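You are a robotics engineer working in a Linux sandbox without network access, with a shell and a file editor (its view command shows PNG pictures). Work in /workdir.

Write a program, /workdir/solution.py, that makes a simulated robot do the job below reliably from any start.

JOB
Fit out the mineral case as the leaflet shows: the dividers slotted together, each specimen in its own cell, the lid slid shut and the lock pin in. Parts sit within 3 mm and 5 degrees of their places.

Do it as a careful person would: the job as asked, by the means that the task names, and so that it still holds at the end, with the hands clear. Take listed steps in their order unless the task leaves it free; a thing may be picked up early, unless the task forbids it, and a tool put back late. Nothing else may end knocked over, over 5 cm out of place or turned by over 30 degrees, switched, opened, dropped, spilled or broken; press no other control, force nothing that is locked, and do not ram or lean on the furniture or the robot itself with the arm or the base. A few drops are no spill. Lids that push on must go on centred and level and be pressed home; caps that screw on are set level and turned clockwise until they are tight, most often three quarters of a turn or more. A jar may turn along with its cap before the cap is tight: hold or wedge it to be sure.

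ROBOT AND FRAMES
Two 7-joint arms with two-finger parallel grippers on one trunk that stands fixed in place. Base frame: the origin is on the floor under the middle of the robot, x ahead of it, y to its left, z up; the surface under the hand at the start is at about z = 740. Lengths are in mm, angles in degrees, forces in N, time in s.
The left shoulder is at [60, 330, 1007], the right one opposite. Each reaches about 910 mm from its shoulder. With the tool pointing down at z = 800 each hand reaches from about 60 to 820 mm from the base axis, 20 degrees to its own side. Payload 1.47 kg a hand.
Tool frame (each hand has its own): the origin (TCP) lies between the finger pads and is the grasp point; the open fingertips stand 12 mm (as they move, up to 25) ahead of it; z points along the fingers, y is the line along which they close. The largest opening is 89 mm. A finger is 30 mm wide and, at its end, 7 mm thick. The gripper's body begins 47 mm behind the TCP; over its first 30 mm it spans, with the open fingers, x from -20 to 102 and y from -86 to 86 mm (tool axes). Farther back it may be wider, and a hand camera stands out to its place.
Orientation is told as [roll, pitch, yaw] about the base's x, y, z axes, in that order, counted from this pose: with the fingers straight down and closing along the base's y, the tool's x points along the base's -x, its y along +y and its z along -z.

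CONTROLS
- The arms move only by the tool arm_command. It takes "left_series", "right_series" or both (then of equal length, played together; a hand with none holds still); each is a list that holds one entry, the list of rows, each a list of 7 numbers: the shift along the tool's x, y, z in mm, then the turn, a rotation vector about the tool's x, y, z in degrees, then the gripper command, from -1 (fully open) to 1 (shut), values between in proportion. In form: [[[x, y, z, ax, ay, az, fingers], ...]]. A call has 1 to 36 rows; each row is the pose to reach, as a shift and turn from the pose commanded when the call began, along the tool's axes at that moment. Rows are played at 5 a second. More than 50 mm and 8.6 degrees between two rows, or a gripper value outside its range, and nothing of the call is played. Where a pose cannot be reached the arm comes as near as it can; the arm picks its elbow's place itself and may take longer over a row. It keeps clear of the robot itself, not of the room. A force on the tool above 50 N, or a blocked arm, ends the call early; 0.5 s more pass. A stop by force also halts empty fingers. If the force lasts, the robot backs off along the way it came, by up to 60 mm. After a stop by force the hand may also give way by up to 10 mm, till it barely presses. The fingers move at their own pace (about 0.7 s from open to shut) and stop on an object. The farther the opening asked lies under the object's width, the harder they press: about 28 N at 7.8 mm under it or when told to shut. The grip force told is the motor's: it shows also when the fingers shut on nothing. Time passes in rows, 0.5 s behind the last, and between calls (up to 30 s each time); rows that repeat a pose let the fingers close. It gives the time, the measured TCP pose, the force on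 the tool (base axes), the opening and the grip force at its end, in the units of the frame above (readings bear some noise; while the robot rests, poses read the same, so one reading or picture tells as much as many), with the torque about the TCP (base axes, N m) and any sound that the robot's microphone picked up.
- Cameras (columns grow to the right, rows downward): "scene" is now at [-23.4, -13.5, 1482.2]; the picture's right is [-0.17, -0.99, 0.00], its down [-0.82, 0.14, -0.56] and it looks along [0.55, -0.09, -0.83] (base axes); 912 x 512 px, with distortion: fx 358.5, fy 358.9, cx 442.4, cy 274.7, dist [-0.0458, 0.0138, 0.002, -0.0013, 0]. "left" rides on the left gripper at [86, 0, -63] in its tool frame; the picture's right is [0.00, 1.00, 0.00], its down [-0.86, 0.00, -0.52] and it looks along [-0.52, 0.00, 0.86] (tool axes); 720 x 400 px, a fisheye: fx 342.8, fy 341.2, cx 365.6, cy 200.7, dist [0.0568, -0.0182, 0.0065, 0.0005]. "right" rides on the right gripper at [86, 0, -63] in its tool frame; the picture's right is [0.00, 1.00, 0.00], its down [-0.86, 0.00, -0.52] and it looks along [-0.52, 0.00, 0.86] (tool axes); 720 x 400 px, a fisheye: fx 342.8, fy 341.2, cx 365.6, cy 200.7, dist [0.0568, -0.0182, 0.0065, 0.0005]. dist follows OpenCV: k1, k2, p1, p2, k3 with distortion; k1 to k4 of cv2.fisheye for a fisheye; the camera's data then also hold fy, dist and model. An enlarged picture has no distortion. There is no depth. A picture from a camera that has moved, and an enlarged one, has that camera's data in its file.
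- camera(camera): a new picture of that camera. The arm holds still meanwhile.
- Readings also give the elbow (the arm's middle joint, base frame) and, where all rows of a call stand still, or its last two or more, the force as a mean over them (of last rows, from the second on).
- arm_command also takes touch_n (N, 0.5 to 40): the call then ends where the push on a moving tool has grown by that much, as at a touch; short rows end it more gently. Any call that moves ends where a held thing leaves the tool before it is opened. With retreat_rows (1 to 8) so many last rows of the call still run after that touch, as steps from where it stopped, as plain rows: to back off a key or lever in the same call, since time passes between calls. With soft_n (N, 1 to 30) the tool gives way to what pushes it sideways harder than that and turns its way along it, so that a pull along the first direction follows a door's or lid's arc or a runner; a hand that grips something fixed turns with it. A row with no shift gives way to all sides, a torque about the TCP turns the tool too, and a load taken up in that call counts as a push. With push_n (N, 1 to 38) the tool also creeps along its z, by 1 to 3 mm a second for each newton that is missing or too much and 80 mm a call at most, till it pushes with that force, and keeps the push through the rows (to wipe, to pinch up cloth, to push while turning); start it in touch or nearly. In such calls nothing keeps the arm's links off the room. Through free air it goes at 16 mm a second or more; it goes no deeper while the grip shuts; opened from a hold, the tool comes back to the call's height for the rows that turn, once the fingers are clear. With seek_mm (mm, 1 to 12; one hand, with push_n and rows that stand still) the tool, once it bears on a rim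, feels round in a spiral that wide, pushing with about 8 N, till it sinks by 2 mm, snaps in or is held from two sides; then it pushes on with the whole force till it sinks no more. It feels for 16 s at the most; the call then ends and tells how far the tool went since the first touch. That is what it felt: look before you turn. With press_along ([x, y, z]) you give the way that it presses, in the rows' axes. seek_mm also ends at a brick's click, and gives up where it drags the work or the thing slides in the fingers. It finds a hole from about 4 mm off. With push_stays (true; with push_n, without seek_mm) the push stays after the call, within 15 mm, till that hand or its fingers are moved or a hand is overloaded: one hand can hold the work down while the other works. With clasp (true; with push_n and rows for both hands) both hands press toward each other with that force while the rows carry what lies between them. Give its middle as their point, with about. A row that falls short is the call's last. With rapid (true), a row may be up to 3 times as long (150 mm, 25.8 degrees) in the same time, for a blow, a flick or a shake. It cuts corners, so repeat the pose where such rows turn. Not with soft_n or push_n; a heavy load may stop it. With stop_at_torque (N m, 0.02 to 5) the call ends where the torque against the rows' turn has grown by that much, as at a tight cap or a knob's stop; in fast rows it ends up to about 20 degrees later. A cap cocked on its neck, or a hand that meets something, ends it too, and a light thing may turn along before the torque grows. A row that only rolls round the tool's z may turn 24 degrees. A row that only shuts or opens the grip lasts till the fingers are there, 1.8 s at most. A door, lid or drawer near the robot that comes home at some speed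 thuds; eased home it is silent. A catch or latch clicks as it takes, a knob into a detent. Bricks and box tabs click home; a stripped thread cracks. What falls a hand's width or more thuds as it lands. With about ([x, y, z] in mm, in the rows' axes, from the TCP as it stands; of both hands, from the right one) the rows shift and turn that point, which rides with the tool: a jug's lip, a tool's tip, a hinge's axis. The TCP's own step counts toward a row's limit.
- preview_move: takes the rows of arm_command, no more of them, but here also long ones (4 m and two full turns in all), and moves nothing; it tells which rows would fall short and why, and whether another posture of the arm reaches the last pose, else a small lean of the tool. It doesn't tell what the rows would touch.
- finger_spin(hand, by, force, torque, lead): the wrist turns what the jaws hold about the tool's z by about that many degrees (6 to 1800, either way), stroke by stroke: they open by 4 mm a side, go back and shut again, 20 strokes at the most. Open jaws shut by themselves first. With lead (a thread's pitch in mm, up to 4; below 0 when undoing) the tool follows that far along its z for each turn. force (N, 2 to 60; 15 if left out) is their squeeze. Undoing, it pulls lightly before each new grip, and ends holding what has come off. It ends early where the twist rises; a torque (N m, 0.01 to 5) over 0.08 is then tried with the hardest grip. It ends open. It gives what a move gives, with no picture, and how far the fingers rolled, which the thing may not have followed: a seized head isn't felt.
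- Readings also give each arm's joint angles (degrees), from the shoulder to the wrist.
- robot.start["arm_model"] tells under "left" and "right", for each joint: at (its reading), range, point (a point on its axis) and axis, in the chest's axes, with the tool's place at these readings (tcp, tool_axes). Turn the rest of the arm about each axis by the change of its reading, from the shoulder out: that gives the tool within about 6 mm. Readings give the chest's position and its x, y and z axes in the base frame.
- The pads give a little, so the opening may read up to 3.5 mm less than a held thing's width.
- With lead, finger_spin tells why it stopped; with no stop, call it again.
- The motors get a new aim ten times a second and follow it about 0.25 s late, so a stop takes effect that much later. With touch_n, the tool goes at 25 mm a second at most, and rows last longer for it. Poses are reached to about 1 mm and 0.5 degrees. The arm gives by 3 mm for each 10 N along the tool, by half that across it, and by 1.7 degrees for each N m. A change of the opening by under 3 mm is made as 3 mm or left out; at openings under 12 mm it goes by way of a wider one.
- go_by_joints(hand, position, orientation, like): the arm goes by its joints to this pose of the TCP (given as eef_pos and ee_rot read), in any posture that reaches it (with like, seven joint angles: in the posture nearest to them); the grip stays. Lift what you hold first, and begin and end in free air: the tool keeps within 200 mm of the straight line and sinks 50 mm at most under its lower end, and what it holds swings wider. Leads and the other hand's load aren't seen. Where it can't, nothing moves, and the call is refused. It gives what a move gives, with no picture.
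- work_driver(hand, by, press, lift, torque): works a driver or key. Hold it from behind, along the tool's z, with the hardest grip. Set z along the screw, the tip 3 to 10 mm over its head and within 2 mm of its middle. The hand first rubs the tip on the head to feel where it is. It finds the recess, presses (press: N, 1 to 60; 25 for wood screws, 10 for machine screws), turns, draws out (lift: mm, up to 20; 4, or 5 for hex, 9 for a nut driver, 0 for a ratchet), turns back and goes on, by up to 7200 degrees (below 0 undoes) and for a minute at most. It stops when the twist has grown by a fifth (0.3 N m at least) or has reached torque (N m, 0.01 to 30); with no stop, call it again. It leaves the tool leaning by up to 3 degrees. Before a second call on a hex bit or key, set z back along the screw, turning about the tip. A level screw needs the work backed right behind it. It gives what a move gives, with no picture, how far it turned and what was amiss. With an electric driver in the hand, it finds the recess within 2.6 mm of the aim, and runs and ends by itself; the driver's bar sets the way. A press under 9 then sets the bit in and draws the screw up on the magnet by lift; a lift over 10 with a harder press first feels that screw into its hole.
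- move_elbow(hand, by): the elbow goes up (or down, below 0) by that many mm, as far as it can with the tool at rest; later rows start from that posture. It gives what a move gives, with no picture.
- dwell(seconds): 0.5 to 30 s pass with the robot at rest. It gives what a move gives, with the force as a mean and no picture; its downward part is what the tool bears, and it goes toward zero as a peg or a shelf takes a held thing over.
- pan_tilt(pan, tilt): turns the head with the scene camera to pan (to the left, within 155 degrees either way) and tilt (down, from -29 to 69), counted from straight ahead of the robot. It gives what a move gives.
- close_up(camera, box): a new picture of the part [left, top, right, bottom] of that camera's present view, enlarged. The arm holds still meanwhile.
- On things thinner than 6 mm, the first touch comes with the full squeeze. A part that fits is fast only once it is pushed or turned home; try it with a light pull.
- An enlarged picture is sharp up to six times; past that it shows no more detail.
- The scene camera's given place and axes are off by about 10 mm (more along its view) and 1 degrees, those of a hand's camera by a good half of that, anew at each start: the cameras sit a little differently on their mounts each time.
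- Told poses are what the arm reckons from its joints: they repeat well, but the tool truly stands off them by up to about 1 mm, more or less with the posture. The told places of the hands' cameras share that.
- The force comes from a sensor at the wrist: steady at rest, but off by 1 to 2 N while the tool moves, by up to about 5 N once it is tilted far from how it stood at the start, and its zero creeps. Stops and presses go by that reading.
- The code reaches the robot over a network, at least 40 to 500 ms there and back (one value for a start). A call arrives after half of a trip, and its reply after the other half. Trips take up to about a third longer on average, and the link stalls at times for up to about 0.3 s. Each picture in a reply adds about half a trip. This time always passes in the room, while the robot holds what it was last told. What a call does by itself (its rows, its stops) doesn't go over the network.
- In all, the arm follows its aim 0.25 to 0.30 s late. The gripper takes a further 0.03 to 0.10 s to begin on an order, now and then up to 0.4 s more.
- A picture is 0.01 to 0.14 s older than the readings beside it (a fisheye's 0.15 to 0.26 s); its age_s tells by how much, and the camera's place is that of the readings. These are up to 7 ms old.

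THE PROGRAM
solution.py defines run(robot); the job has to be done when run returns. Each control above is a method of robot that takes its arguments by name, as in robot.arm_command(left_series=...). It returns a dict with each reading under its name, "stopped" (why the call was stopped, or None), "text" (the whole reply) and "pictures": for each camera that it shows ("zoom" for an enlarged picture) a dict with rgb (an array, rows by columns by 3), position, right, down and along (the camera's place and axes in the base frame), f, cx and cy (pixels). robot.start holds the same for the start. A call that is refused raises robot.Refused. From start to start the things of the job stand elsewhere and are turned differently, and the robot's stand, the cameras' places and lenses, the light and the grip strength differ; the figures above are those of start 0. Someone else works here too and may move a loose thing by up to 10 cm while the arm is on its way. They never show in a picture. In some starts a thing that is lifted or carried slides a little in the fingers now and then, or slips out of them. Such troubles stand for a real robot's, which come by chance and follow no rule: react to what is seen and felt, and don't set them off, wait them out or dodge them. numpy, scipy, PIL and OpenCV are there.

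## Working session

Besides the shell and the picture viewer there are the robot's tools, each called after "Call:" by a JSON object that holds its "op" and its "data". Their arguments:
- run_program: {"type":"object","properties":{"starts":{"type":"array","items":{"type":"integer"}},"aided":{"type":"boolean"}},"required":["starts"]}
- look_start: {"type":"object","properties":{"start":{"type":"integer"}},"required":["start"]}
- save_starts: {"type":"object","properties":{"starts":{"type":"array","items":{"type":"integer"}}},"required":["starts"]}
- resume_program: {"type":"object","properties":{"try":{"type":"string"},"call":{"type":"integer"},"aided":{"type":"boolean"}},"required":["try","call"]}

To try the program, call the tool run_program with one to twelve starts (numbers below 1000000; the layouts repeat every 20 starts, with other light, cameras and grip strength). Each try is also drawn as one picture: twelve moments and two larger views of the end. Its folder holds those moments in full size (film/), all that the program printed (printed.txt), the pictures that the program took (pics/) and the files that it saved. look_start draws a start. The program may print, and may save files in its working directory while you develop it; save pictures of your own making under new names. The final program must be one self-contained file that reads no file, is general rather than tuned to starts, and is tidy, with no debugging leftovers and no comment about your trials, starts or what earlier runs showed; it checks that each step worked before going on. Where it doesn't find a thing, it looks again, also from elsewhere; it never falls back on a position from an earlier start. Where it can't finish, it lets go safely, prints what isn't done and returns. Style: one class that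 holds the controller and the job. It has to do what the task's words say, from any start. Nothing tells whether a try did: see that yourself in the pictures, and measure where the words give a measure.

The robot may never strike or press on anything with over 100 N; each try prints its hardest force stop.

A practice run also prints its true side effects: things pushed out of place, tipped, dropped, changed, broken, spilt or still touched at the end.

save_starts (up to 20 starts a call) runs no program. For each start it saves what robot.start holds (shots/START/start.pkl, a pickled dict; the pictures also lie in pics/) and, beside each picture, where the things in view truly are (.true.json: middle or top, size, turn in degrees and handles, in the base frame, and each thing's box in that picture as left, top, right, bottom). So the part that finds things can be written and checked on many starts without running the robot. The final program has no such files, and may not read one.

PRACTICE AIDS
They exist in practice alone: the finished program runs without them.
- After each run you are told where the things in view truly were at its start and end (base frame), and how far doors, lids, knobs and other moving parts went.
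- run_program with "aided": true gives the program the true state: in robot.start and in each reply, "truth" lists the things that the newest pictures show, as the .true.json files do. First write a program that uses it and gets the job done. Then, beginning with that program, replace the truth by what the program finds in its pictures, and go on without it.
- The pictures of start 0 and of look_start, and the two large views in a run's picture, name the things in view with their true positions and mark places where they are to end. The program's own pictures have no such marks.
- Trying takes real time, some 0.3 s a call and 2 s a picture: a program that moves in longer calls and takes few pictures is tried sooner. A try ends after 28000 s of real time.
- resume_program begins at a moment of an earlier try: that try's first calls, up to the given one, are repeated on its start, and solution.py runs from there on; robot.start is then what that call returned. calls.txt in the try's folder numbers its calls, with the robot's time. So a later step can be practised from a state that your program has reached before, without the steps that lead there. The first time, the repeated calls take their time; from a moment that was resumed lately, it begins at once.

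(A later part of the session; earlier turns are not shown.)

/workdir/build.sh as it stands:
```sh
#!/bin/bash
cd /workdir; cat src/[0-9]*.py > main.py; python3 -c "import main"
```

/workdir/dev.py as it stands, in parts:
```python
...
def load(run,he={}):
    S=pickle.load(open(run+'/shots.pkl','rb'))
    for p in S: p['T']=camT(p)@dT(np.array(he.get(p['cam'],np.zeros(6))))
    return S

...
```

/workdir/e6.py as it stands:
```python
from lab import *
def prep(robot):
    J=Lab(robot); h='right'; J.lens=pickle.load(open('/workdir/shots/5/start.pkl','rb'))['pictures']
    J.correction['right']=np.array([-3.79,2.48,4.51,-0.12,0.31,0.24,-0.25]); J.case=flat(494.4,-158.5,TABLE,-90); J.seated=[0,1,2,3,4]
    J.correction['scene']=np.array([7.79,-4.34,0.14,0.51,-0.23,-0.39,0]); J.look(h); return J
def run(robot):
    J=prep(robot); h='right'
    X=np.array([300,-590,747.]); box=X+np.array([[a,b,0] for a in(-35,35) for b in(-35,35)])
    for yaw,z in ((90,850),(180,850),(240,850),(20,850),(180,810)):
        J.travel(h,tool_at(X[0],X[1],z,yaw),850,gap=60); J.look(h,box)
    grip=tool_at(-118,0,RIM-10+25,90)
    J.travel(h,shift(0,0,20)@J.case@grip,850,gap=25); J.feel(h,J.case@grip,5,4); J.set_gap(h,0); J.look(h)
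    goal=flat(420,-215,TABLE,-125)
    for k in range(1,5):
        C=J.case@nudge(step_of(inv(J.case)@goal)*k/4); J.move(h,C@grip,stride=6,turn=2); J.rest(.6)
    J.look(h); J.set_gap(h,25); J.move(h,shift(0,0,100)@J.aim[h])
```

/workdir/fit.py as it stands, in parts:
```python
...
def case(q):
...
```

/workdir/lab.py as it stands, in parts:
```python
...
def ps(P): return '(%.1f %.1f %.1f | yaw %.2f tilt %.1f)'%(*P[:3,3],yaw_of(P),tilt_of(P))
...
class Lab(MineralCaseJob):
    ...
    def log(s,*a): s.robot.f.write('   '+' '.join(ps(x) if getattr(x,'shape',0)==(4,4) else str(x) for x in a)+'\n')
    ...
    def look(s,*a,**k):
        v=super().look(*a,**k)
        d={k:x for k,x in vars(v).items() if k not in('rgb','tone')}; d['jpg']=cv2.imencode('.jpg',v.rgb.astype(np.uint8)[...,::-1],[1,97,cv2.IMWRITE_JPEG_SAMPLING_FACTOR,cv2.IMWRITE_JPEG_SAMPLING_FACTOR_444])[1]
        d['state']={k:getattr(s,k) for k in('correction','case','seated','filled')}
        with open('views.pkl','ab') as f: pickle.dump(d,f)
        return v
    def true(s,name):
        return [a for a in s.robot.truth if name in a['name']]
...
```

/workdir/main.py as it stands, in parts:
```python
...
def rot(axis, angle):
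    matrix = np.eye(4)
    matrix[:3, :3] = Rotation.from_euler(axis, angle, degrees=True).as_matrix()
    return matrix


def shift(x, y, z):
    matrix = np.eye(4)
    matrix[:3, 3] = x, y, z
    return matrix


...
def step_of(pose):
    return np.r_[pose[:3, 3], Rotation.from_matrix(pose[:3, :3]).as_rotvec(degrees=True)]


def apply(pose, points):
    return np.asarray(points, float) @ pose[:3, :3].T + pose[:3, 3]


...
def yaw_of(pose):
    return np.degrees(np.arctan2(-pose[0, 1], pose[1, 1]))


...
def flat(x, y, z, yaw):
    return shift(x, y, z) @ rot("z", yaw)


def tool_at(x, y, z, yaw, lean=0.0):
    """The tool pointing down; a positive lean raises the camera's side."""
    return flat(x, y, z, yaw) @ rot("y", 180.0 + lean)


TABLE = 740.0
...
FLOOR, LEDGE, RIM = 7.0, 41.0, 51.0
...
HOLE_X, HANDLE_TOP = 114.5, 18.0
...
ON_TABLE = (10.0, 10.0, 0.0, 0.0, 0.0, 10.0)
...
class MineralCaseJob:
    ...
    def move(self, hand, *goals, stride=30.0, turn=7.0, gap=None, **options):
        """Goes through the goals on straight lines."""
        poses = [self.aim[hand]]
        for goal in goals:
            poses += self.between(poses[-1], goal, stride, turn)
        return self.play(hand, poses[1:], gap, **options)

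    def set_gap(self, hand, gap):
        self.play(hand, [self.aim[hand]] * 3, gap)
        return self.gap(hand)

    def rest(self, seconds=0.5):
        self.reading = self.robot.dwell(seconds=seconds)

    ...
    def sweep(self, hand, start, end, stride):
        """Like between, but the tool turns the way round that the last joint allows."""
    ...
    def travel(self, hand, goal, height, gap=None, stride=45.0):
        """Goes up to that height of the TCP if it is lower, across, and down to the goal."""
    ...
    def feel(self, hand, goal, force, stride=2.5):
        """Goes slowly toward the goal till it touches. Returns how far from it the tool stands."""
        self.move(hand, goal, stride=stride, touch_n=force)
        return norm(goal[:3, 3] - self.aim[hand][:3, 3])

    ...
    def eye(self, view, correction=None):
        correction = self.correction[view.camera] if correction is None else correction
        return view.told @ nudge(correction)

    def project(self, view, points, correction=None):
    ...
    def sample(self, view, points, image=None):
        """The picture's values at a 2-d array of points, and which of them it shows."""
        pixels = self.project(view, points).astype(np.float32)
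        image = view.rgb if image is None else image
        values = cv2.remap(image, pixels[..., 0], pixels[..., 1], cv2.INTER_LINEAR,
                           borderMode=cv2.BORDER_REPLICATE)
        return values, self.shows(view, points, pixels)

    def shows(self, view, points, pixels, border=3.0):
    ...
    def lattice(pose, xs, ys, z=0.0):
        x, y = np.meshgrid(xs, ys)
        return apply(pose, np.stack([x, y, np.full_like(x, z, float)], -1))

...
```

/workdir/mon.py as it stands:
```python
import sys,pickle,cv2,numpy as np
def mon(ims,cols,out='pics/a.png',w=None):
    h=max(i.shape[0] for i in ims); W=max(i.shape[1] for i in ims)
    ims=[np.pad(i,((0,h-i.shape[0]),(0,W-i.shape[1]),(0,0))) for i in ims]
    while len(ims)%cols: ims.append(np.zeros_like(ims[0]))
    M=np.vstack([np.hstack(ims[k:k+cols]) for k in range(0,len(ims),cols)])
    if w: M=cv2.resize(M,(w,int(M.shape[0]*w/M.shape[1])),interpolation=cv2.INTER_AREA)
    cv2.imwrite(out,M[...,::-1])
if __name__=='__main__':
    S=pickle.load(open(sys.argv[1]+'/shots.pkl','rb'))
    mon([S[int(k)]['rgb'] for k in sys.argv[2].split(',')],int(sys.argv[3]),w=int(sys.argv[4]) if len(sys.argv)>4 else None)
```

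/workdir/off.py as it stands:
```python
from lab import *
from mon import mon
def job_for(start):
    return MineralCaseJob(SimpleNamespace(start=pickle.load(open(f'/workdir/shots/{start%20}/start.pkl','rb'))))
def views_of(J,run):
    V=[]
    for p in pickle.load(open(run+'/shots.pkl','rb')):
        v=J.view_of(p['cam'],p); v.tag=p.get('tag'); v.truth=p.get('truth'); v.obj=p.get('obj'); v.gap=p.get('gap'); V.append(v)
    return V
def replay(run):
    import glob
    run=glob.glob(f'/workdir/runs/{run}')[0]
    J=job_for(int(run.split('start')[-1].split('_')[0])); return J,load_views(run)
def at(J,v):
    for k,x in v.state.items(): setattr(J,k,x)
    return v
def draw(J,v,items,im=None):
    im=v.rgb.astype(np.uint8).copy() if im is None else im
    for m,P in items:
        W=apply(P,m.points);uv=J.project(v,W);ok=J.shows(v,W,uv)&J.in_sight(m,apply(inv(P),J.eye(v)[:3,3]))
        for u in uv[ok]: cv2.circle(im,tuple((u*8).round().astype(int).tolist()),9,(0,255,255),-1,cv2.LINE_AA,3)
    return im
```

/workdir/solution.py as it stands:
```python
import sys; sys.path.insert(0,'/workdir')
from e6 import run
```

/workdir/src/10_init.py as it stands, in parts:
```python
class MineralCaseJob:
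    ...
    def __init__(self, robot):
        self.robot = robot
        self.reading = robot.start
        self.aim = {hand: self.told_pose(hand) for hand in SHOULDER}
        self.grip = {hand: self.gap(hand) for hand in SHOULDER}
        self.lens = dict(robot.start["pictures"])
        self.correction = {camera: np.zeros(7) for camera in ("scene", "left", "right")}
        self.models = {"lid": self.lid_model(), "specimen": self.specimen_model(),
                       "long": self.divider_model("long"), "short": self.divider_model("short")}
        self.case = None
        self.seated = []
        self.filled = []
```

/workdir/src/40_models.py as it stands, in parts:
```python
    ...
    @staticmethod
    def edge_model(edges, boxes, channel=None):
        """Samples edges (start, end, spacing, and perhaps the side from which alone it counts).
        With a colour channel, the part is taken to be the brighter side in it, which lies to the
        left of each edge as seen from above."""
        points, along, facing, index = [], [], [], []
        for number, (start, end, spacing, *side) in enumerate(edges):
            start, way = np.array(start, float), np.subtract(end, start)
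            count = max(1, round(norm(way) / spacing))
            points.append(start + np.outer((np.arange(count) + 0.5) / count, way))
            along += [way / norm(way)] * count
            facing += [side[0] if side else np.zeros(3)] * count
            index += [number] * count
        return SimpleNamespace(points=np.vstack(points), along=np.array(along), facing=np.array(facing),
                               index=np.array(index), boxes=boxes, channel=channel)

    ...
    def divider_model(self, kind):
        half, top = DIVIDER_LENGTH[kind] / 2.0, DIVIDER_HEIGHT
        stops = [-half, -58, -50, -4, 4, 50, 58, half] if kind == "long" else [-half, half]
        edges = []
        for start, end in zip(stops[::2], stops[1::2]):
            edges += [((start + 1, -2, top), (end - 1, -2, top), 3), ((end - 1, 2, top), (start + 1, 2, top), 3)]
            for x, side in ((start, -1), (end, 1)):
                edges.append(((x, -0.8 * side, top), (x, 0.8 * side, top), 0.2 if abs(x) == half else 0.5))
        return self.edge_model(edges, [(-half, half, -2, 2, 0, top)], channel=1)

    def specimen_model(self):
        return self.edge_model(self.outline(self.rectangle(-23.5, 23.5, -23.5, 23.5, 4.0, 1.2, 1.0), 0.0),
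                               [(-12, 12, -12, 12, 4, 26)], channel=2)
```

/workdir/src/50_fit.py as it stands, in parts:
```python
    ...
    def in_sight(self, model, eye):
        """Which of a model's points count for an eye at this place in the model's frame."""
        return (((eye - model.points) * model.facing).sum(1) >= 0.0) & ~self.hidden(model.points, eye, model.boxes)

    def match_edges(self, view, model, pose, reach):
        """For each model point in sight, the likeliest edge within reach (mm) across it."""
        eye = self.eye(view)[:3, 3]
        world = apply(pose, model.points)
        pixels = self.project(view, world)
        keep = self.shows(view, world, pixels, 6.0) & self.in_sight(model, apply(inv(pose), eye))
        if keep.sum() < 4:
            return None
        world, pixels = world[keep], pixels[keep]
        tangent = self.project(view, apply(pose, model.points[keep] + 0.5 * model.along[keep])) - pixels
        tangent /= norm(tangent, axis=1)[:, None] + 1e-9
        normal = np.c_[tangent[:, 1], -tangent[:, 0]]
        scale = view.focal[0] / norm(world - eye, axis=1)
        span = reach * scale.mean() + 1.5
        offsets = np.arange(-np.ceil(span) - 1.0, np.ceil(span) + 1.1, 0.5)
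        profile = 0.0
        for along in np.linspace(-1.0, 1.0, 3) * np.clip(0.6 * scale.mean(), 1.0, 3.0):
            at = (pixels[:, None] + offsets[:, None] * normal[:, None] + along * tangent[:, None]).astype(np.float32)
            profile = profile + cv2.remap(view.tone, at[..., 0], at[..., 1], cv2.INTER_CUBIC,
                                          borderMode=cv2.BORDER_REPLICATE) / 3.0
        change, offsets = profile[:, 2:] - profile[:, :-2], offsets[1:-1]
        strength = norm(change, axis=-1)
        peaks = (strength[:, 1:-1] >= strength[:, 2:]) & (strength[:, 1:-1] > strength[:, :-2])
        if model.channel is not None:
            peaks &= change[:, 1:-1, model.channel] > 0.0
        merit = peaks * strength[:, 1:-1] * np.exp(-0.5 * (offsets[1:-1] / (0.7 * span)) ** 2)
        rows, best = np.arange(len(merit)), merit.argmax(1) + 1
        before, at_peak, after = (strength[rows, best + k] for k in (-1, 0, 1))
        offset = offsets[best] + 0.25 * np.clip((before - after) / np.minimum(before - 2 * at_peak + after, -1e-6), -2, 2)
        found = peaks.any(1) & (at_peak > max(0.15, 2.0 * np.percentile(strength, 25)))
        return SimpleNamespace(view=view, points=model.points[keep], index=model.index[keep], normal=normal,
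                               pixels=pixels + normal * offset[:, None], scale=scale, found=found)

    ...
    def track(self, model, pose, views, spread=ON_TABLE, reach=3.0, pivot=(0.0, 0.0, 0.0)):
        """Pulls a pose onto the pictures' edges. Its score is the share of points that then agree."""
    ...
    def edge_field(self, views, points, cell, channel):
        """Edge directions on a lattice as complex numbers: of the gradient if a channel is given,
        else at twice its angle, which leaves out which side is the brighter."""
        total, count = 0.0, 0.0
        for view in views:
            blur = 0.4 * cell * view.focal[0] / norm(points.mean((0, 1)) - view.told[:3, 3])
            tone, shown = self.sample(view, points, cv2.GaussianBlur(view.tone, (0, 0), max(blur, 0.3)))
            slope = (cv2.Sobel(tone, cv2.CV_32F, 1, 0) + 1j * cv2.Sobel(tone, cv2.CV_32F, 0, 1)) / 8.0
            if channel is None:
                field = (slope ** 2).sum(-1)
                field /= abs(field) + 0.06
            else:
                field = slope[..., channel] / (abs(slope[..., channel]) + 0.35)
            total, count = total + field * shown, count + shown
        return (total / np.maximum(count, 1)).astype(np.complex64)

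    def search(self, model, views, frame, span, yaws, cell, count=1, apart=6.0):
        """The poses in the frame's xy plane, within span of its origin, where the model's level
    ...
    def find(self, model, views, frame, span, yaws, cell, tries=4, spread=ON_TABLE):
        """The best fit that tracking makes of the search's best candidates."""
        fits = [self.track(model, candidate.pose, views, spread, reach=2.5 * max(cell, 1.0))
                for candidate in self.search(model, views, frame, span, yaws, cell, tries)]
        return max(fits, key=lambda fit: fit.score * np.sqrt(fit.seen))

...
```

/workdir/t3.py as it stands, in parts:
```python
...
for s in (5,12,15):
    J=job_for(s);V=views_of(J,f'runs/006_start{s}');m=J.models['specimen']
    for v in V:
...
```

View /workdir/pics/a.png

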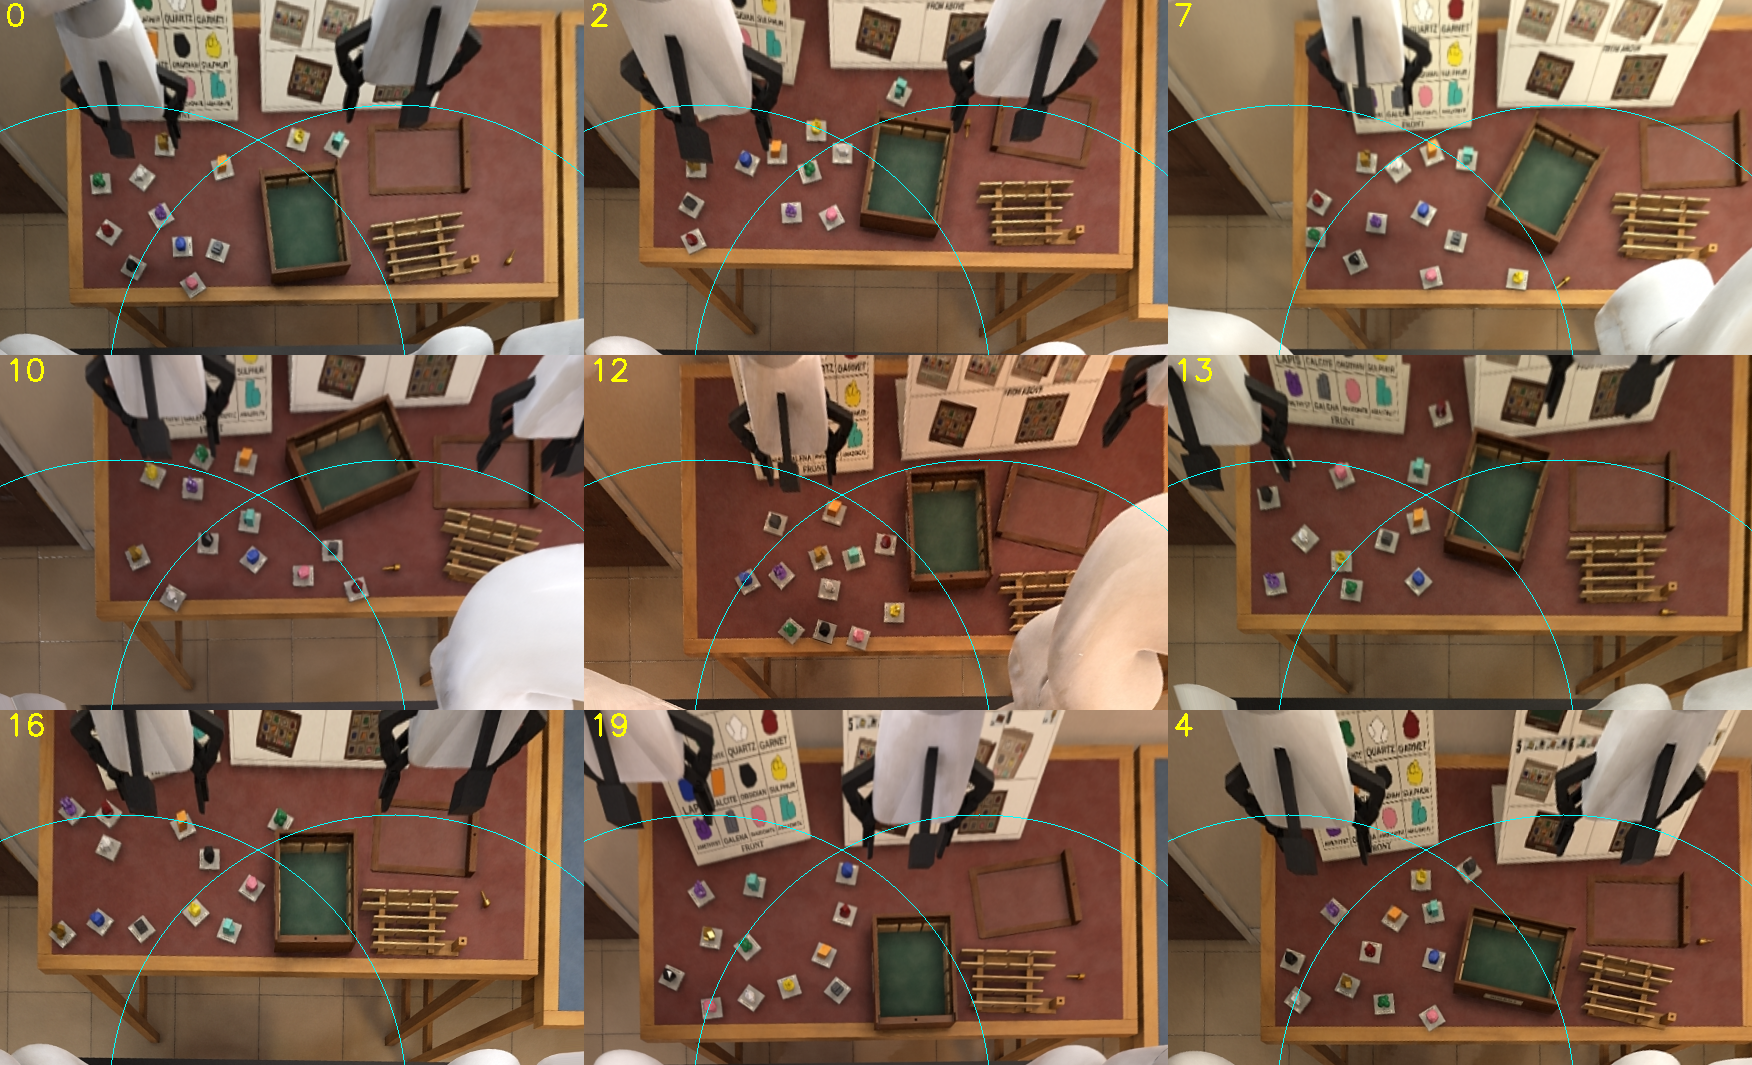

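```bash
cd /workdir && python3 - <<'EOF'
from off import *
J,V=replay('012_start5')
ims=[]
for n in (5,11,3):
    v=at(J,V[n]); P=flat(286,-591,TABLE+7,-93)
    e=apply(inv(P),J.eye(v)[:3,3]); Q=P@rot('x',np.degrees(np.arctan2(-e[1],e[2])))
    xs=np.arange(-35,35,.08);ys=np.arange(14,-14,-.08)
    im,_=J.sample(v,J.lattice(Q,xs,ys));im=im.clip(0,255).astype(np.uint8).copy()
    for x in range(-35,35,5): cv2.line(im,(int((x+35)/.08),0),(int((x+35)/.08),12),(0,0,255)); cv2.putText(im,str(x),(int((x+35)/.08),25),0,.4,(0,0,255))
    for y in range(-12,13,2): cv2.line(im,(0,int((14-y)/.08)),(12,int((14-y)/.08)),(0,0,255)); cv2.putText(im,str(y),(14,int((14-y)/.08)+4),0,.4,(0,0,255))
    ims.append(im)
mon(ims,1)
import json
for s in range(20):
    T=json.load(open(f'shots/{s}/pics/000_scene.true.json'))['things']
    far=[(a['name'][:6],a.get('centre',a.get('middle'))[:2],int(min(np.hypot(a['centre'][0]-60,a['centre'][1]-y) for y in(330,-330)))) for a in T]
    print(s,[f for f in far if f[2]>660 or f[2]<260])
EOF
cat > e7.py <<'EOF'
from lab import *
from e6 import prep
def pv(J,h,P):
    r=J.robot.preview_move(right_series=[[[*map(float,step_of(inv(J.aim[h])@p)),0.] for p in J.sweep(h,J.aim[h],P,45)[::-1][::2][::-1]]]); return r
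def run(robot):
    J=prep(robot); h='right'; J.travel(h,tool_at(500,-330,900,180),900)
    for lean in (0,10,20,30,40,50):
        for d in range(690,920,15):
            r=pv(J,h,tool_at(60+d,-330,777,180,lean))
            if 'short' in r['text'] and d>690 or 'reach' in r['text'] and 'All' not in r['text']: print(lean,d,r['text'][:260]); break
    print({k:v for k,v in r.items() if k!='text'})
    r=pv(J,h,tool_at(500,-200,777,180)); print(r)
    for d in (260,220,180,140): print(d,pv(J,h,tool_at(60+d,-330,777,180))['text'][:150])
EOF
sed -i 's/e6/e7/' solution.py
```

```text
0 []
1 [('garnet', [774.0, -192.0], 727), ('lapis ', [777.0, -111.0], 749), ('amethy', [735.0, 324.0], 675), ('galena', [750.0, 2.0], 763)]
2 [('quartz', [638.0, 5.0], 663), ('obsidi', [739.0, 335.0], 679), ('sulphu', [691.0, 69.0], 682)]
3 []
4 [('short ', [287.0, -451.0], 257)]
5 []
6 []
7 [('calcit', [638.0, 3.0], 664)]
8 [('garnet', [696.0, -135.0], 665), ('calcit', [675.0, 22.0], 687)]
9 [('short ', [264.0, -481.0], 253), ('lapis ', [277.0, -296.0], 219)]
10 [('malach', [741.0, 134.0], 708), ('calcit', [727.0, 33.0], 730)]
11 [('short ', [290.0, -445.0], 257), ('pyrite', [300.0, 372.0], 243)]
12 []
13 [('garnet', [818.0, -38.0], 812)]
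14 [('amethy', [743.0, -22.0], 749), ('galena', [741.0, -245.0], 686)]
15 [('short ', [272.0, -388.0], 219), ('short ', [302.0, -390.0], 249)]
16 [('malach', [725.0, -35.0], 727), ('garnet', [741.0, 375.0], 682), ('calcit', [712.0, 197.0], 665), ('amethy', [746.0, 462.0], 698)]
17 []
18 []
19 [('short ', [291.0, -377.0], 235)]
```

View /workdir/pics/a.png

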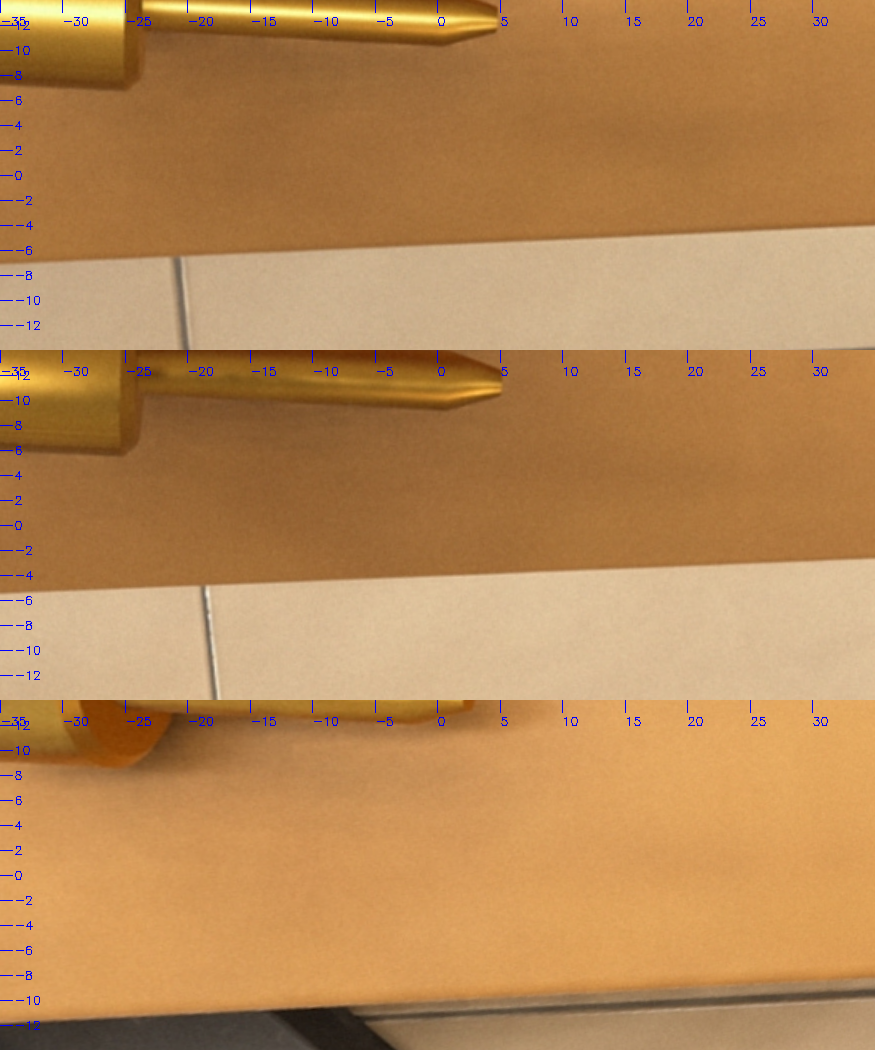

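Call:
{"op": "resume_program", "data": {"try": "008_start5", "call": 88}}

```text
start 5: the program ran to its end; ended at 174 s after 13 calls; force stops 0; side effects: none; picture: runs/013_start5/film.png
truly, at the start (base frame, mm): mineral case middle [495.0, -158.0, 765.0], turned -90.0 degrees; short divider middle [340.0, -445.0, 757.0], turned -90.0 degrees; short divider middle [370.0, -445.0, 757.0], turned -90.0 degrees; short divider middle [400.0, -445.0, 757.0], turned -90.0 degrees; long divider middle [430.0, -445.0, 757.0], turned -90.0 degrees; long divider middle [460.0, -445.0, 757.0], turned -90.0 degrees; pyrite specimen middle [460.0, 305.0, 755.0], turned -23.0 degrees; malachite specimen middle [637.0, 327.0, 755.0], turned 160.0 degrees; quartz specimen middle [585.0, 217.0, 755.0], turned -55.0 degrees; garnet specimen middle [339.0, -52.0, 753.0], turned -101.0 degrees; lapis specimen middle [504.0, 65.0, 754.0], turned -87.0 degrees; calcite specimen middle [582.0, 128.0, 753.0], turned -125.0 degrees; obsidian specimen middle [363.0, 296.0, 755.0], turned 169.0 degrees; sulphur specimen middle [343.0, 95.0, 755.0], turned -174.0 degrees; amethyst specimen middle [470.0, 224.0, 755.0], turned -56.0 degrees; galena specimen middle [632.0, -140.0, 754.0], turned 172.0 degrees
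truly, at the end (base frame, mm): mineral case middle [495.0, -158.0, 765.0], turned -90.0 degrees; short divider middle [495.0, -209.0, 757.0], turned -180.0 degrees; short divider middle [495.0, -156.0, 757.0], turned 180.0 degrees; short divider middle [495.0, -101.0, 757.0], turned 180.0 degrees; long divider middle [468.0, -155.0, 757.0], turned -90.0 degrees; long divider middle [522.0, -155.0, 757.0], turned -90.0 degrees; pyrite specimen middle [460.0, 305.0, 755.0], turned -23.0 degrees; malachite specimen middle [637.0, 327.0, 755.0], turned 160.0 degrees; quartz specimen middle [585.0, 217.0, 755.0], turned -55.0 degrees; garnet specimen middle [339.0, -52.0, 753.0], turned -101.0 degrees; lapis specimen middle [504.0, 65.0, 754.0], turned -87.0 degrees; calcite specimen middle [582.0, 128.0, 753.0], turned -125.0 degrees; obsidian specimen middle [363.0, 296.0, 755.0], turned 169.0 degrees; sulphur specimen middle [343.0, 95.0, 755.0], turned -174.0 degrees; amethyst specimen middle [470.0, 224.0, 755.0], turned -56.0 degrees; galena specimen middle [632.0, -140.0, 754.0], turned 172.0 degrees
0 690 every row is in reach
10 690 every row is in reach
20 690 every row is in reach
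30 690 every row is in reach
40 690 every row is in reach
50 690 every row is in reach
{'stopped': None, 'every row is in reach': '', 'pictures': {}}
{'stopped': None, 'text': 'every row is in reach', 'every row is in reach': '', 'pictures': {}}
260 every row is in reach
220 every row is in reach
180 right hand would fall short: row 4 (row 4: the arm would meet the robot's body; short by 17.0 mm and 0.0 degrees; another posture of the arm reaches t
140 right hand would fall short: row 4 (row 4: joint 4 at its end (1 is at the shoulder); short by 37.0 mm and 0.0 degrees; another posture of the arm rea
```

```bash
cd /workdir && python3 - <<'EOF'
from off import *
J,V=replay('012_start5')
ims=[]
for n in (5,11,3):
    v=at(J,V[n]); P=flat(301.5,-568,TABLE+7.5,-95.2)
    e=apply(inv(P),J.eye(v)[:3,3]); Q=P@rot('x',np.degrees(np.arctan2(-e[1],e[2])))
    xs=np.arange(-20,35,.05);ys=np.arange(10,-10,-.05)
    im,_=J.sample(v,J.lattice(Q,xs,ys));im=im.clip(0,255).astype(np.uint8).copy()
    for x in range(-20,35,2): cv2.line(im,(int((x+20)/.05),0),(int((x+20)/.05),12),(0,0,255)); cv2.putText(im,str(x),(int((x+20)/.05),25),0,.4,(0,0,255))
    for y in range(-8,9,2): cv2.line(im,(0,int((10-y)/.05)),(12,int((10-y)/.05)),(0,0,255)); cv2.putText(im,str(y),(14,int((10-y)/.05)+4),0,.4,(0,0,255))
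    ims.append(im)
mon(ims,1)
EOF
sed -i "s/if 'short' in r\['text'\] and d>690 or .*: print/if 'short' in r['text']: print/; s/range(690,920,15)/range(690,920,10)/" e7.py
```

```text
(no output)
```

View /workdir/pics/a.png

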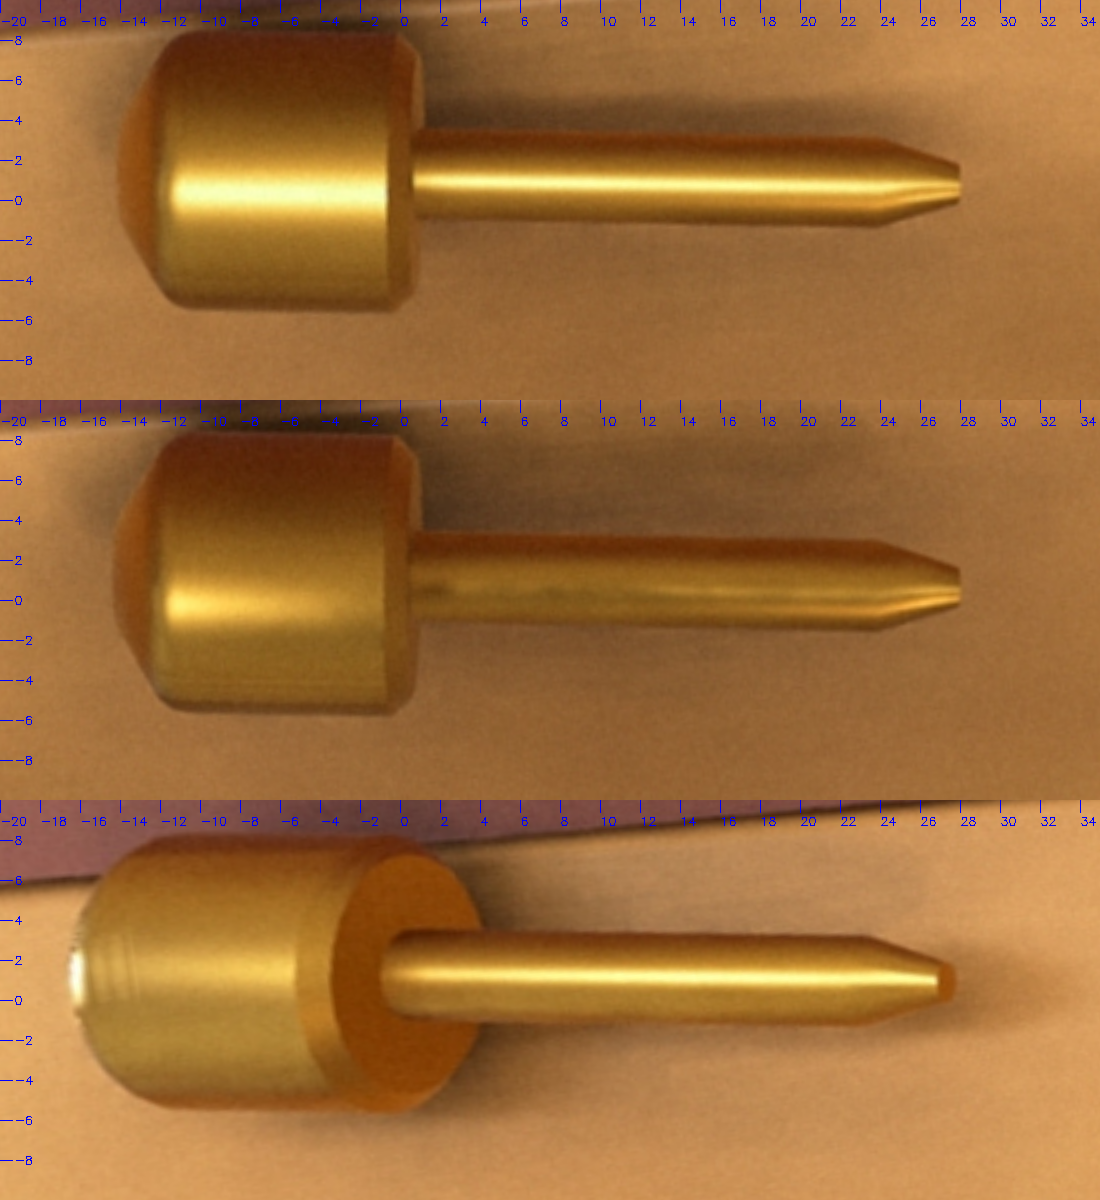

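Call:
{"op": "resume_program", "data": {"try": "008_start5", "call": 88}}

```text
start 5: the program ran to its end; ended at 206 s after 90 calls; force stops 0; side effects: none; picture: runs/014_start5/film.png
truly, at the start (base frame, mm): mineral case middle [495.0, -158.0, 765.0], turned -90.0 degrees; short divider middle [340.0, -445.0, 757.0], turned -90.0 degrees; short divider middle [370.0, -445.0, 757.0], turned -90.0 degrees; short divider middle [400.0, -445.0, 757.0], turned -90.0 degrees; long divider middle [430.0, -445.0, 757.0], turned -90.0 degrees; long divider middle [460.0, -445.0, 757.0], turned -90.0 degrees; pyrite specimen middle [460.0, 305.0, 755.0], turned -23.0 degrees; malachite specimen middle [637.0, 327.0, 755.0], turned 160.0 degrees; quartz specimen middle [585.0, 217.0, 755.0], turned -55.0 degrees; garnet specimen middle [339.0, -52.0, 753.0], turned -101.0 degrees; lapis specimen middle [504.0, 65.0, 754.0], turned -87.0 degrees; calcite specimen middle [582.0, 128.0, 753.0], turned -125.0 degrees; obsidian specimen middle [363.0, 296.0, 755.0], turned 169.0 degrees; sulphur specimen middle [343.0, 95.0, 755.0], turned -174.0 degrees; amethyst specimen middle [470.0, 224.0, 755.0], turned -56.0 degrees; galena specimen middle [632.0, -140.0, 754.0], turned 172.0 degrees
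truly, at the end (base frame, mm): mineral case middle [495.0, -158.0, 765.0], turned -90.0 degrees; short divider middle [495.0, -209.0, 757.0], turned -180.0 degrees; short divider middle [495.0, -156.0, 757.0], turned 180.0 degrees; short divider middle [495.0, -101.0, 757.0], turned 180.0 degrees; long divider middle [468.0, -155.0, 757.0], turned -90.0 degrees; long divider middle [522.0, -155.0, 757.0], turned -90.0 degrees; pyrite specimen middle [460.0, 305.0, 755.0], turned -23.0 degrees; malachite specimen middle [637.0, 327.0, 755.0], turned 160.0 degrees; quartz specimen middle [585.0, 217.0, 755.0], turned -55.0 degrees; garnet specimen middle [339.0, -52.0, 753.0], turned -101.0 degrees; lapis specimen middle [504.0, 65.0, 754.0], turned -87.0 degrees; calcite specimen middle [582.0, 128.0, 753.0], turned -125.0 degrees; obsidian specimen middle [363.0, 296.0, 755.0], turned 169.0 degrees; sulphur specimen middle [343.0, 95.0, 755.0], turned -174.0 degrees; amethyst specimen middle [470.0, 224.0, 755.0], turned -56.0 degrees; galena specimen middle [632.0, -140.0, 754.0], turned 172.0 degrees
0 730 right hand would fall short: row 4 (row 4: the arm is stretched; short by 4.0 mm and 0.0 degrees; no clear posture reaches the last pose from here; it does with the tool turned by [0.0, -15.0, 0.0] degrees about the base axes)
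10 780 right hand would fall short: row 5 (row 5: the arm is stretched; short by 14.0 mm and 0.0 degrees; no clear posture reaches the last pose from here; it does with the tool turned by [21.0, -21.0, 4.0] degrees about the base axes)
20 810 right hand would fall short: row 5 (row 5: the arm is stretched; short by 6.0 mm and 0.0 degrees; no clear posture reaches the last pose from here; it does with the tool turned by [0.0, -30.0, 0.0] degrees about the base axes)
30 840 right hand would fall short: row 5 (row 5: the arm is stretched; short by 4.0 mm and 0.0 degrees; no clear posture reaches the last pose from here)
40 870 right hand would fall short: row 5 (row 5: the arm is stretched; short by 12.0 mm and 1.0 degrees; no clear posture reaches the last pose from here)
50 880 right hand would fall short: row 6 (row 6: the arm is stretched; short by 7.0 mm and 1.0 degrees; no clear posture reaches the last pose from here)
{'stopped': None, 'right hand would fall short': 'row 6 (row 6: the arm is stretched; short by 7.0 mm and 1.0 degrees; no clear posture reaches the last pose from here)', 'pictures': {}}
{'stopped': None, 'text': 'every row is in reach', 'every row is in reach': '', 'pictures': {}}
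260 every row is in reach
220 every row is in reach
180 right hand would fall short: row 4 (row 4: the arm would meet the robot's body; short by 17.0 mm and 0.0 degrees; another posture of the arm reaches t
140 right hand would fall short: row 4 (row 4: joint 4 at its end (1 is at the shoulder); short by 37.0 mm and 0.0 degrees; another posture of the arm rea
```

```bash
cd /workdir
python3 - <<'EOF'
p='src/40_models.py'; s=open(p).read()
s=s.replace("def edge_model(edges, boxes, channel=None):","def edge_model(edges, boxes, channel=None, turned=False):")
s=s.replace("boxes=boxes, channel=channel)","boxes=boxes, channel=channel, turned=turned)")
s=s.replace("channel=1)","channel=(0, 1, 0))").replace("channel=2)","channel=(0, 0, 1))")
s+='''    def pin_model(self):
        profile = [(-14.8, 0.0), (-14.0, 3.5), (-12.0, 7.0), (-0.5, 7.0), (0.5, 2.25), (23.5, 2.25), (27.5, 1.0), (27.6, 0.0)]
        edges = []
        for (x0, r0), (x1, r1), spacing in zip(profile, profile[1:], (2, 2, 0.7, 2, 0.8, 0.5, 0.4)):
            edges += [((x0, -r0, 0), (x1, -r1, 0), spacing), ((x1, r1, 0), (x0, r0, 0), spacing)]
        return self.edge_model(edges, [], channel=(0, 1, -1), turned=True)

'''
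open(p,'w').write(s)
p='src/50_fit.py'; s=open(p).read()
a=s.index("        eye = self.eye(view)[:3, 3]\n        world"); b=s.index("        tangent /= ")
s=s[:a]+'''        eye = apply(inv(pose), self.eye(view)[:3, 3])
        to_eye = rot("x", np.degrees(np.arctan2(-eye[1], eye[2])) if model.turned else 0.0)
        points = apply(to_eye, model.points)
        pixels = self.project(view, apply(pose, points))
        keep = self.shows(view, apply(pose, points), pixels, 6.0) & self.in_sight(model, eye)
        if keep.sum() < 4:
            return None
        points, pixels = points[keep], pixels[keep]
        tangent = self.project(view, apply(pose, points + 0.5 * apply(to_eye, model.along[keep]))) - pixels
'''+s[b:]
s=s.replace("norm(world - eye, axis=1)","norm(points - eye, axis=1)").replace("points=model.points[keep], index","points=points, index")
s=s.replace("peaks &= change[:, 1:-1, model.channel] > 0.0","peaks &= change[:, 1:-1] @ model.channel > 0.0")
s=s.replace("field = slope[..., channel] / (abs(slope[..., channel]) + 0.35)","field = slope @ np.float32(channel)\n                field /= abs(field) + 0.35")
open(p,'w').write(s)
p='src/10_init.py'; s=open(p).read()
s=s.replace('"specimen": self.specimen_model(),','"specimen": self.specimen_model(), "pin": self.pin_model(),'); open(p,'w').write(s)
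EOF
./build.sh; python3 - <<'EOF'
from off import *
J,V=replay('012_start5');m=J.models['pin']
for n in (3,5,7,9,11):
    v=at(J,V[n]); t=time.time()
    C=J.search(m,[v],flat(300,-580,747,0),30,np.arange(0,360,6),1.0,3)
    for c in C:
        f=J.track(m,c.pose,[v],ON_TABLE,2.5); print(n,round(c.match,2),ps(f.pose),round(f.score,2),f.seen)
for s in (5,12,15):
    J=job_for(s);V=views_of(J,f'runs/006_start{s}');sv=[v for v in V if v.tag=='survey'];t=time.time()
    for c in J.search(m,sv,flat(520,-250,747,0),(300,480),np.arange(0,360,6),1.5,5,25):
        f=J.track(m,c.pose,sv,ON_TABLE,2.5); print(s,round(c.match,2),ps(f.pose),round(f.score,2),f.seen)
    print(time.time()-t)
EOF
cat > e8.py <<'EOF'
from lab import *
from e6 import prep
def run(robot):
    J=prep(robot); h='right'; m=J.models['pin']; lid=J.models['lid']
    L=J.case@shift(-6,0,LEDGE)
    J.travel(h,shift(0,0,110)@L@tool_at(HOLE_X-20,0,40,180),860,gap=36)
    v=J.look(h,apply(L,[(x,y,18) for x in(40,125) for y in(-90,90)])); f=J.find(lid,[v],L,8,[-1,0,1],1.0,4,(10,10,2,0,0,10)); L=f.pose; J.log('lid',L,f.score)
    def see(P,yaw):
        J.travel(h,tool_at(P[0,3],P[1,3],845,yaw),845,gap=32)
        v=J.look(h,apply(P,[(x,y,0) for x in(-30,40) for y in(-30,30)])); f=J.find(m,[v],P,20,np.arange(-30,31,5),1.0); J.log('pin',f.pose,f.score); return f.pose
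    P=see(flat(302.8,-568.5,747,-96),84)
    grip=tool_at(-7,0,25-5,180); G=P@grip; J.move(h,shift(0,0,20)@G); J.log(J.feel(h,G,4,4)); J.log(J.set_gap(h,0))
    Q=flat(590,-450,747,0); J.travel(h,shift(0,0,8)@Q@grip,840); J.feel(h,shift(0,0,-1)@Q@grip,3,3); J.set_gap(h,32)
    P=see(Q,180)
    grip=tool_at(-7,0,0,180,50)@shift(9,0,-17); G=P@grip
    J.move(h,shift(0,0,60)@G); J.move(h,shift(0,0,12)@G); J.rest(.6); v=J.look(h,apply(P,[(x,y,0) for x in(-30,40) for y in(-30,30)])); f=J.track(m,P,[v]); J.log('pin leaning',f.pose,f.score)
    J.feel(h,shift(0,0,-8)@G,3,2); J.log('touch',step_of(inv(P)@J.aim[h]@inv(grip)))
    J.move(h,shift(0,0,1.0)@J.aim[h]); J.log(J.set_gap(h,0)); v=J.look(h,apply(P,[(x,y,0) for x in(-30,40) for y in(-30,30)])); f=J.track(m,P,[v]); J.log('pin gripped',f.pose,f.score)
    held=inv(v.tool)@f.pose; J.log('held',step_of(held))
    J.move(h,shift(0,0,100)@J.aim[h],stride=15)
    up=tool_at(*J.aim[h][:3,3],180); J.move(h,up)
    seat=L@shift(HOLE_X,0,HANDLE_TOP)@rot('z',180)@rot('y',90)
    goal=seat@inv(held); J.log('goal',goal,goal[:3,0],goal[:3,2])
    if (goal[:3,0]@L[:3,0])<0: seat=L@shift(HOLE_X,0,HANDLE_TOP)@rot('y',90); goal=seat@inv(held)
    J.travel(h,tool_at(*(shift(0,0,70)@goal)[:3,3],yaw_of(goal)),880); J.move(h,shift(0,0,70)@goal); J.move(h,shift(0,0,27.5+5)@goal); J.rest(.6)
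    box=apply(seat,[(x,y,0) for x in(-45,15) for y in(-30,30)])
    v=J.look(h,box); f=J.track(m,v.tool@held,[v],(3,2,0,0,0,3)); J.log('in hand',step_of(inv(v.tool@held)@f.pose),f.score)
    c=J.track(lid,L,[J.look(h)],(2,2,2,0,0,1),2); J.log('lid',step_of(inv(L)@c.pose),c.score)
    J.look('scene',box,25)
    J.feel(h,shift(0,0,15)@goal,4,2); J.log('in',step_of(inv(seat)@J.aim[h]@held)); J.look(h,box)
EOF
sed -i 's/e7/e8/' solution.py
```

```text
3 0.58 (302.8 -567.9 747.0 | yaw -95.98 tilt 0.0) 0.81 124
3 0.39 (301.5 -606.7 747.0 | yaw 91.94 tilt 0.0) 0.35 124
3 0.38 (301.6 -591.9 747.0 | yaw 91.63 tilt 0.0) 0.52 124
5 0.63 (302.6 -568.6 747.0 | yaw -96.37 tilt 0.0) 0.93 124
5 0.43 (303.2 -563.5 747.0 | yaw -96.58 tilt 0.0) 0.65 124
5 0.39 (299.7 -594.8 747.0 | yaw 83.85 tilt 0.0) 0.55 124
7 0.66 (302.9 -569.1 747.0 | yaw -96.14 tilt 0.0) 0.94 124
7 0.37 (299.7 -597.8 747.0 | yaw 83.45 tilt 0.0) 0.54 124
7 0.37 (302.9 -586.8 747.0 | yaw 92.30 tilt 0.0) 0.52 124
9 0.68 (303.0 -568.0 747.0 | yaw -95.27 tilt 0.0) 0.88 124
9 0.47 (300.2 -593.7 747.0 | yaw 82.01 tilt 0.0) 0.5 124
9 0.46 (303.3 -555.3 747.0 | yaw 90.50 tilt 0.0) 0.47 124
11 0.63 (302.5 -568.5 747.0 | yaw -96.34 tilt 0.0) 0.94 124
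11 0.38 (299.5 -594.6 747.0 | yaw 83.61 tilt 0.0) 0.56 124
11 0.35 (305.0 -583.7 747.0 | yaw 95.56 tilt 0.0) 0.45 124
5 0.58 (285.3 -579.3 747.0 | yaw 80.48 tilt 0.0) 0.56 124
5 0.5 (288.3 -556.1 747.0 | yaw -96.42 tilt 0.0) 0.6 124
5 0.43 (286.2 -406.0 747.0 | yaw -70.22 tilt 0.0) 0.27 124
5 0.42 (361.3 -450.1 747.0 | yaw 79.61 tilt 0.0) 0.4 124
5 0.41 (361.5 -438.3 747.0 | yaw -80.67 tilt 0.0) 0.42 124
0.7398862838745117
12 0.66 (440.7 -658.4 747.0 | yaw -138.15 tilt 0.0) 0.59 175
12 0.47 (357.4 -465.4 747.0 | yaw -76.50 tilt 0.0) 0.44 124
12 0.44 (430.7 -666.9 747.0 | yaw 40.87 tilt 0.0) 0.5 181
12 0.43 (379.3 -515.5 747.0 | yaw 81.51 tilt 0.0) 0.35 124
12 0.42 (378.2 -479.8 747.0 | yaw 82.76 tilt 0.0) 0.35 124
0.7152595520019531
15 0.71 (482.6 -629.1 747.0 | yaw 119.00 tilt 0.0) 0.39 248
15 0.45 (465.7 -601.5 747.0 | yaw -56.89 tilt 0.0) 0.37 248
15 0.42 (299.1 -435.7 747.0 | yaw -71.42 tilt 0.0) 0.35 124
15 0.42 (299.3 -425.7 747.0 | yaw 78.48 tilt 0.0) 0.28 124
15 0.41 (332.0 -385.5 747.0 | yaw -83.75 tilt 0.0) 0.39 124
0.7421972751617432
```

Call:
{"op": "resume_program", "data": {"try": "011_start5", "call": 143}}

```text
start 5: the program ran to its end; ended at 314 s after 32 calls; force stops 0; side effects: mc pin is still touched; picture: runs/015_start5/film.png
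truly, at the start (base frame, mm): mineral case middle [495.0, -158.0, 765.0], turned -90.0 degrees; short divider middle [340.0, -445.0, 757.0], turned -90.0 degrees; short divider middle [370.0, -445.0, 757.0], turned -90.0 degrees; short divider middle [400.0, -445.0, 757.0], turned -90.0 degrees; long divider middle [430.0, -445.0, 757.0], turned -90.0 degrees; long divider middle [460.0, -445.0, 757.0], turned -90.0 degrees; pyrite specimen middle [460.0, 305.0, 755.0], turned -23.0 degrees; malachite specimen middle [637.0, 327.0, 755.0], turned 160.0 degrees; quartz specimen middle [585.0, 217.0, 755.0], turned -55.0 degrees; garnet specimen middle [339.0, -52.0, 753.0], turned -101.0 degrees; lapis specimen middle [504.0, 65.0, 754.0], turned -87.0 degrees; calcite specimen middle [582.0, 128.0, 753.0], turned -125.0 degrees; obsidian specimen middle [363.0, 296.0, 755.0], turned 169.0 degrees; sulphur specimen middle [343.0, 95.0, 755.0], turned -174.0 degrees; amethyst specimen middle [470.0, 224.0, 755.0], turned -56.0 degrees; galena specimen middle [632.0, -140.0, 754.0], turned 172.0 degrees
truly, at the end (base frame, mm): mineral case middle [494.0, -152.0, 765.0], turned -90.0 degrees; short divider middle [494.0, -203.0, 757.0], turned -180.0 degrees; short divider middle [494.0, -150.0, 757.0], turned -180.0 degrees; short divider middle [494.0, -95.0, 757.0], turned 180.0 degrees; long divider middle [467.0, -149.0, 757.0], turned -90.0 degrees; long divider middle [521.0, -149.0, 757.0], turned -90.0 degrees; pyrite specimen middle [460.0, 305.0, 755.0], turned -23.0 degrees; malachite specimen middle [637.0, 327.0, 755.0], turned 160.0 degrees; quartz specimen middle [585.0, 217.0, 755.0], turned -55.0 degrees; garnet specimen middle [339.0, -52.0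, 753.0], turned -101.0 degrees; lapis specimen middle [504.0, 65.0, 754.0], turned -87.0 degrees; calcite specimen middle [582.0, 128.0, 753.0], turned -125.0 degrees; obsidian specimen middle [363.0, 296.0, 755.0], turned 169.0 degrees; sulphur specimen middle [343.0, 95.0, 755.0], turned -174.0 degrees; amethyst specimen middle [470.0, 224.0, 755.0], turned -56.0 degrees; galena specimen middle [632.0, -140.0, 754.0], turned 172.0 degrees
```

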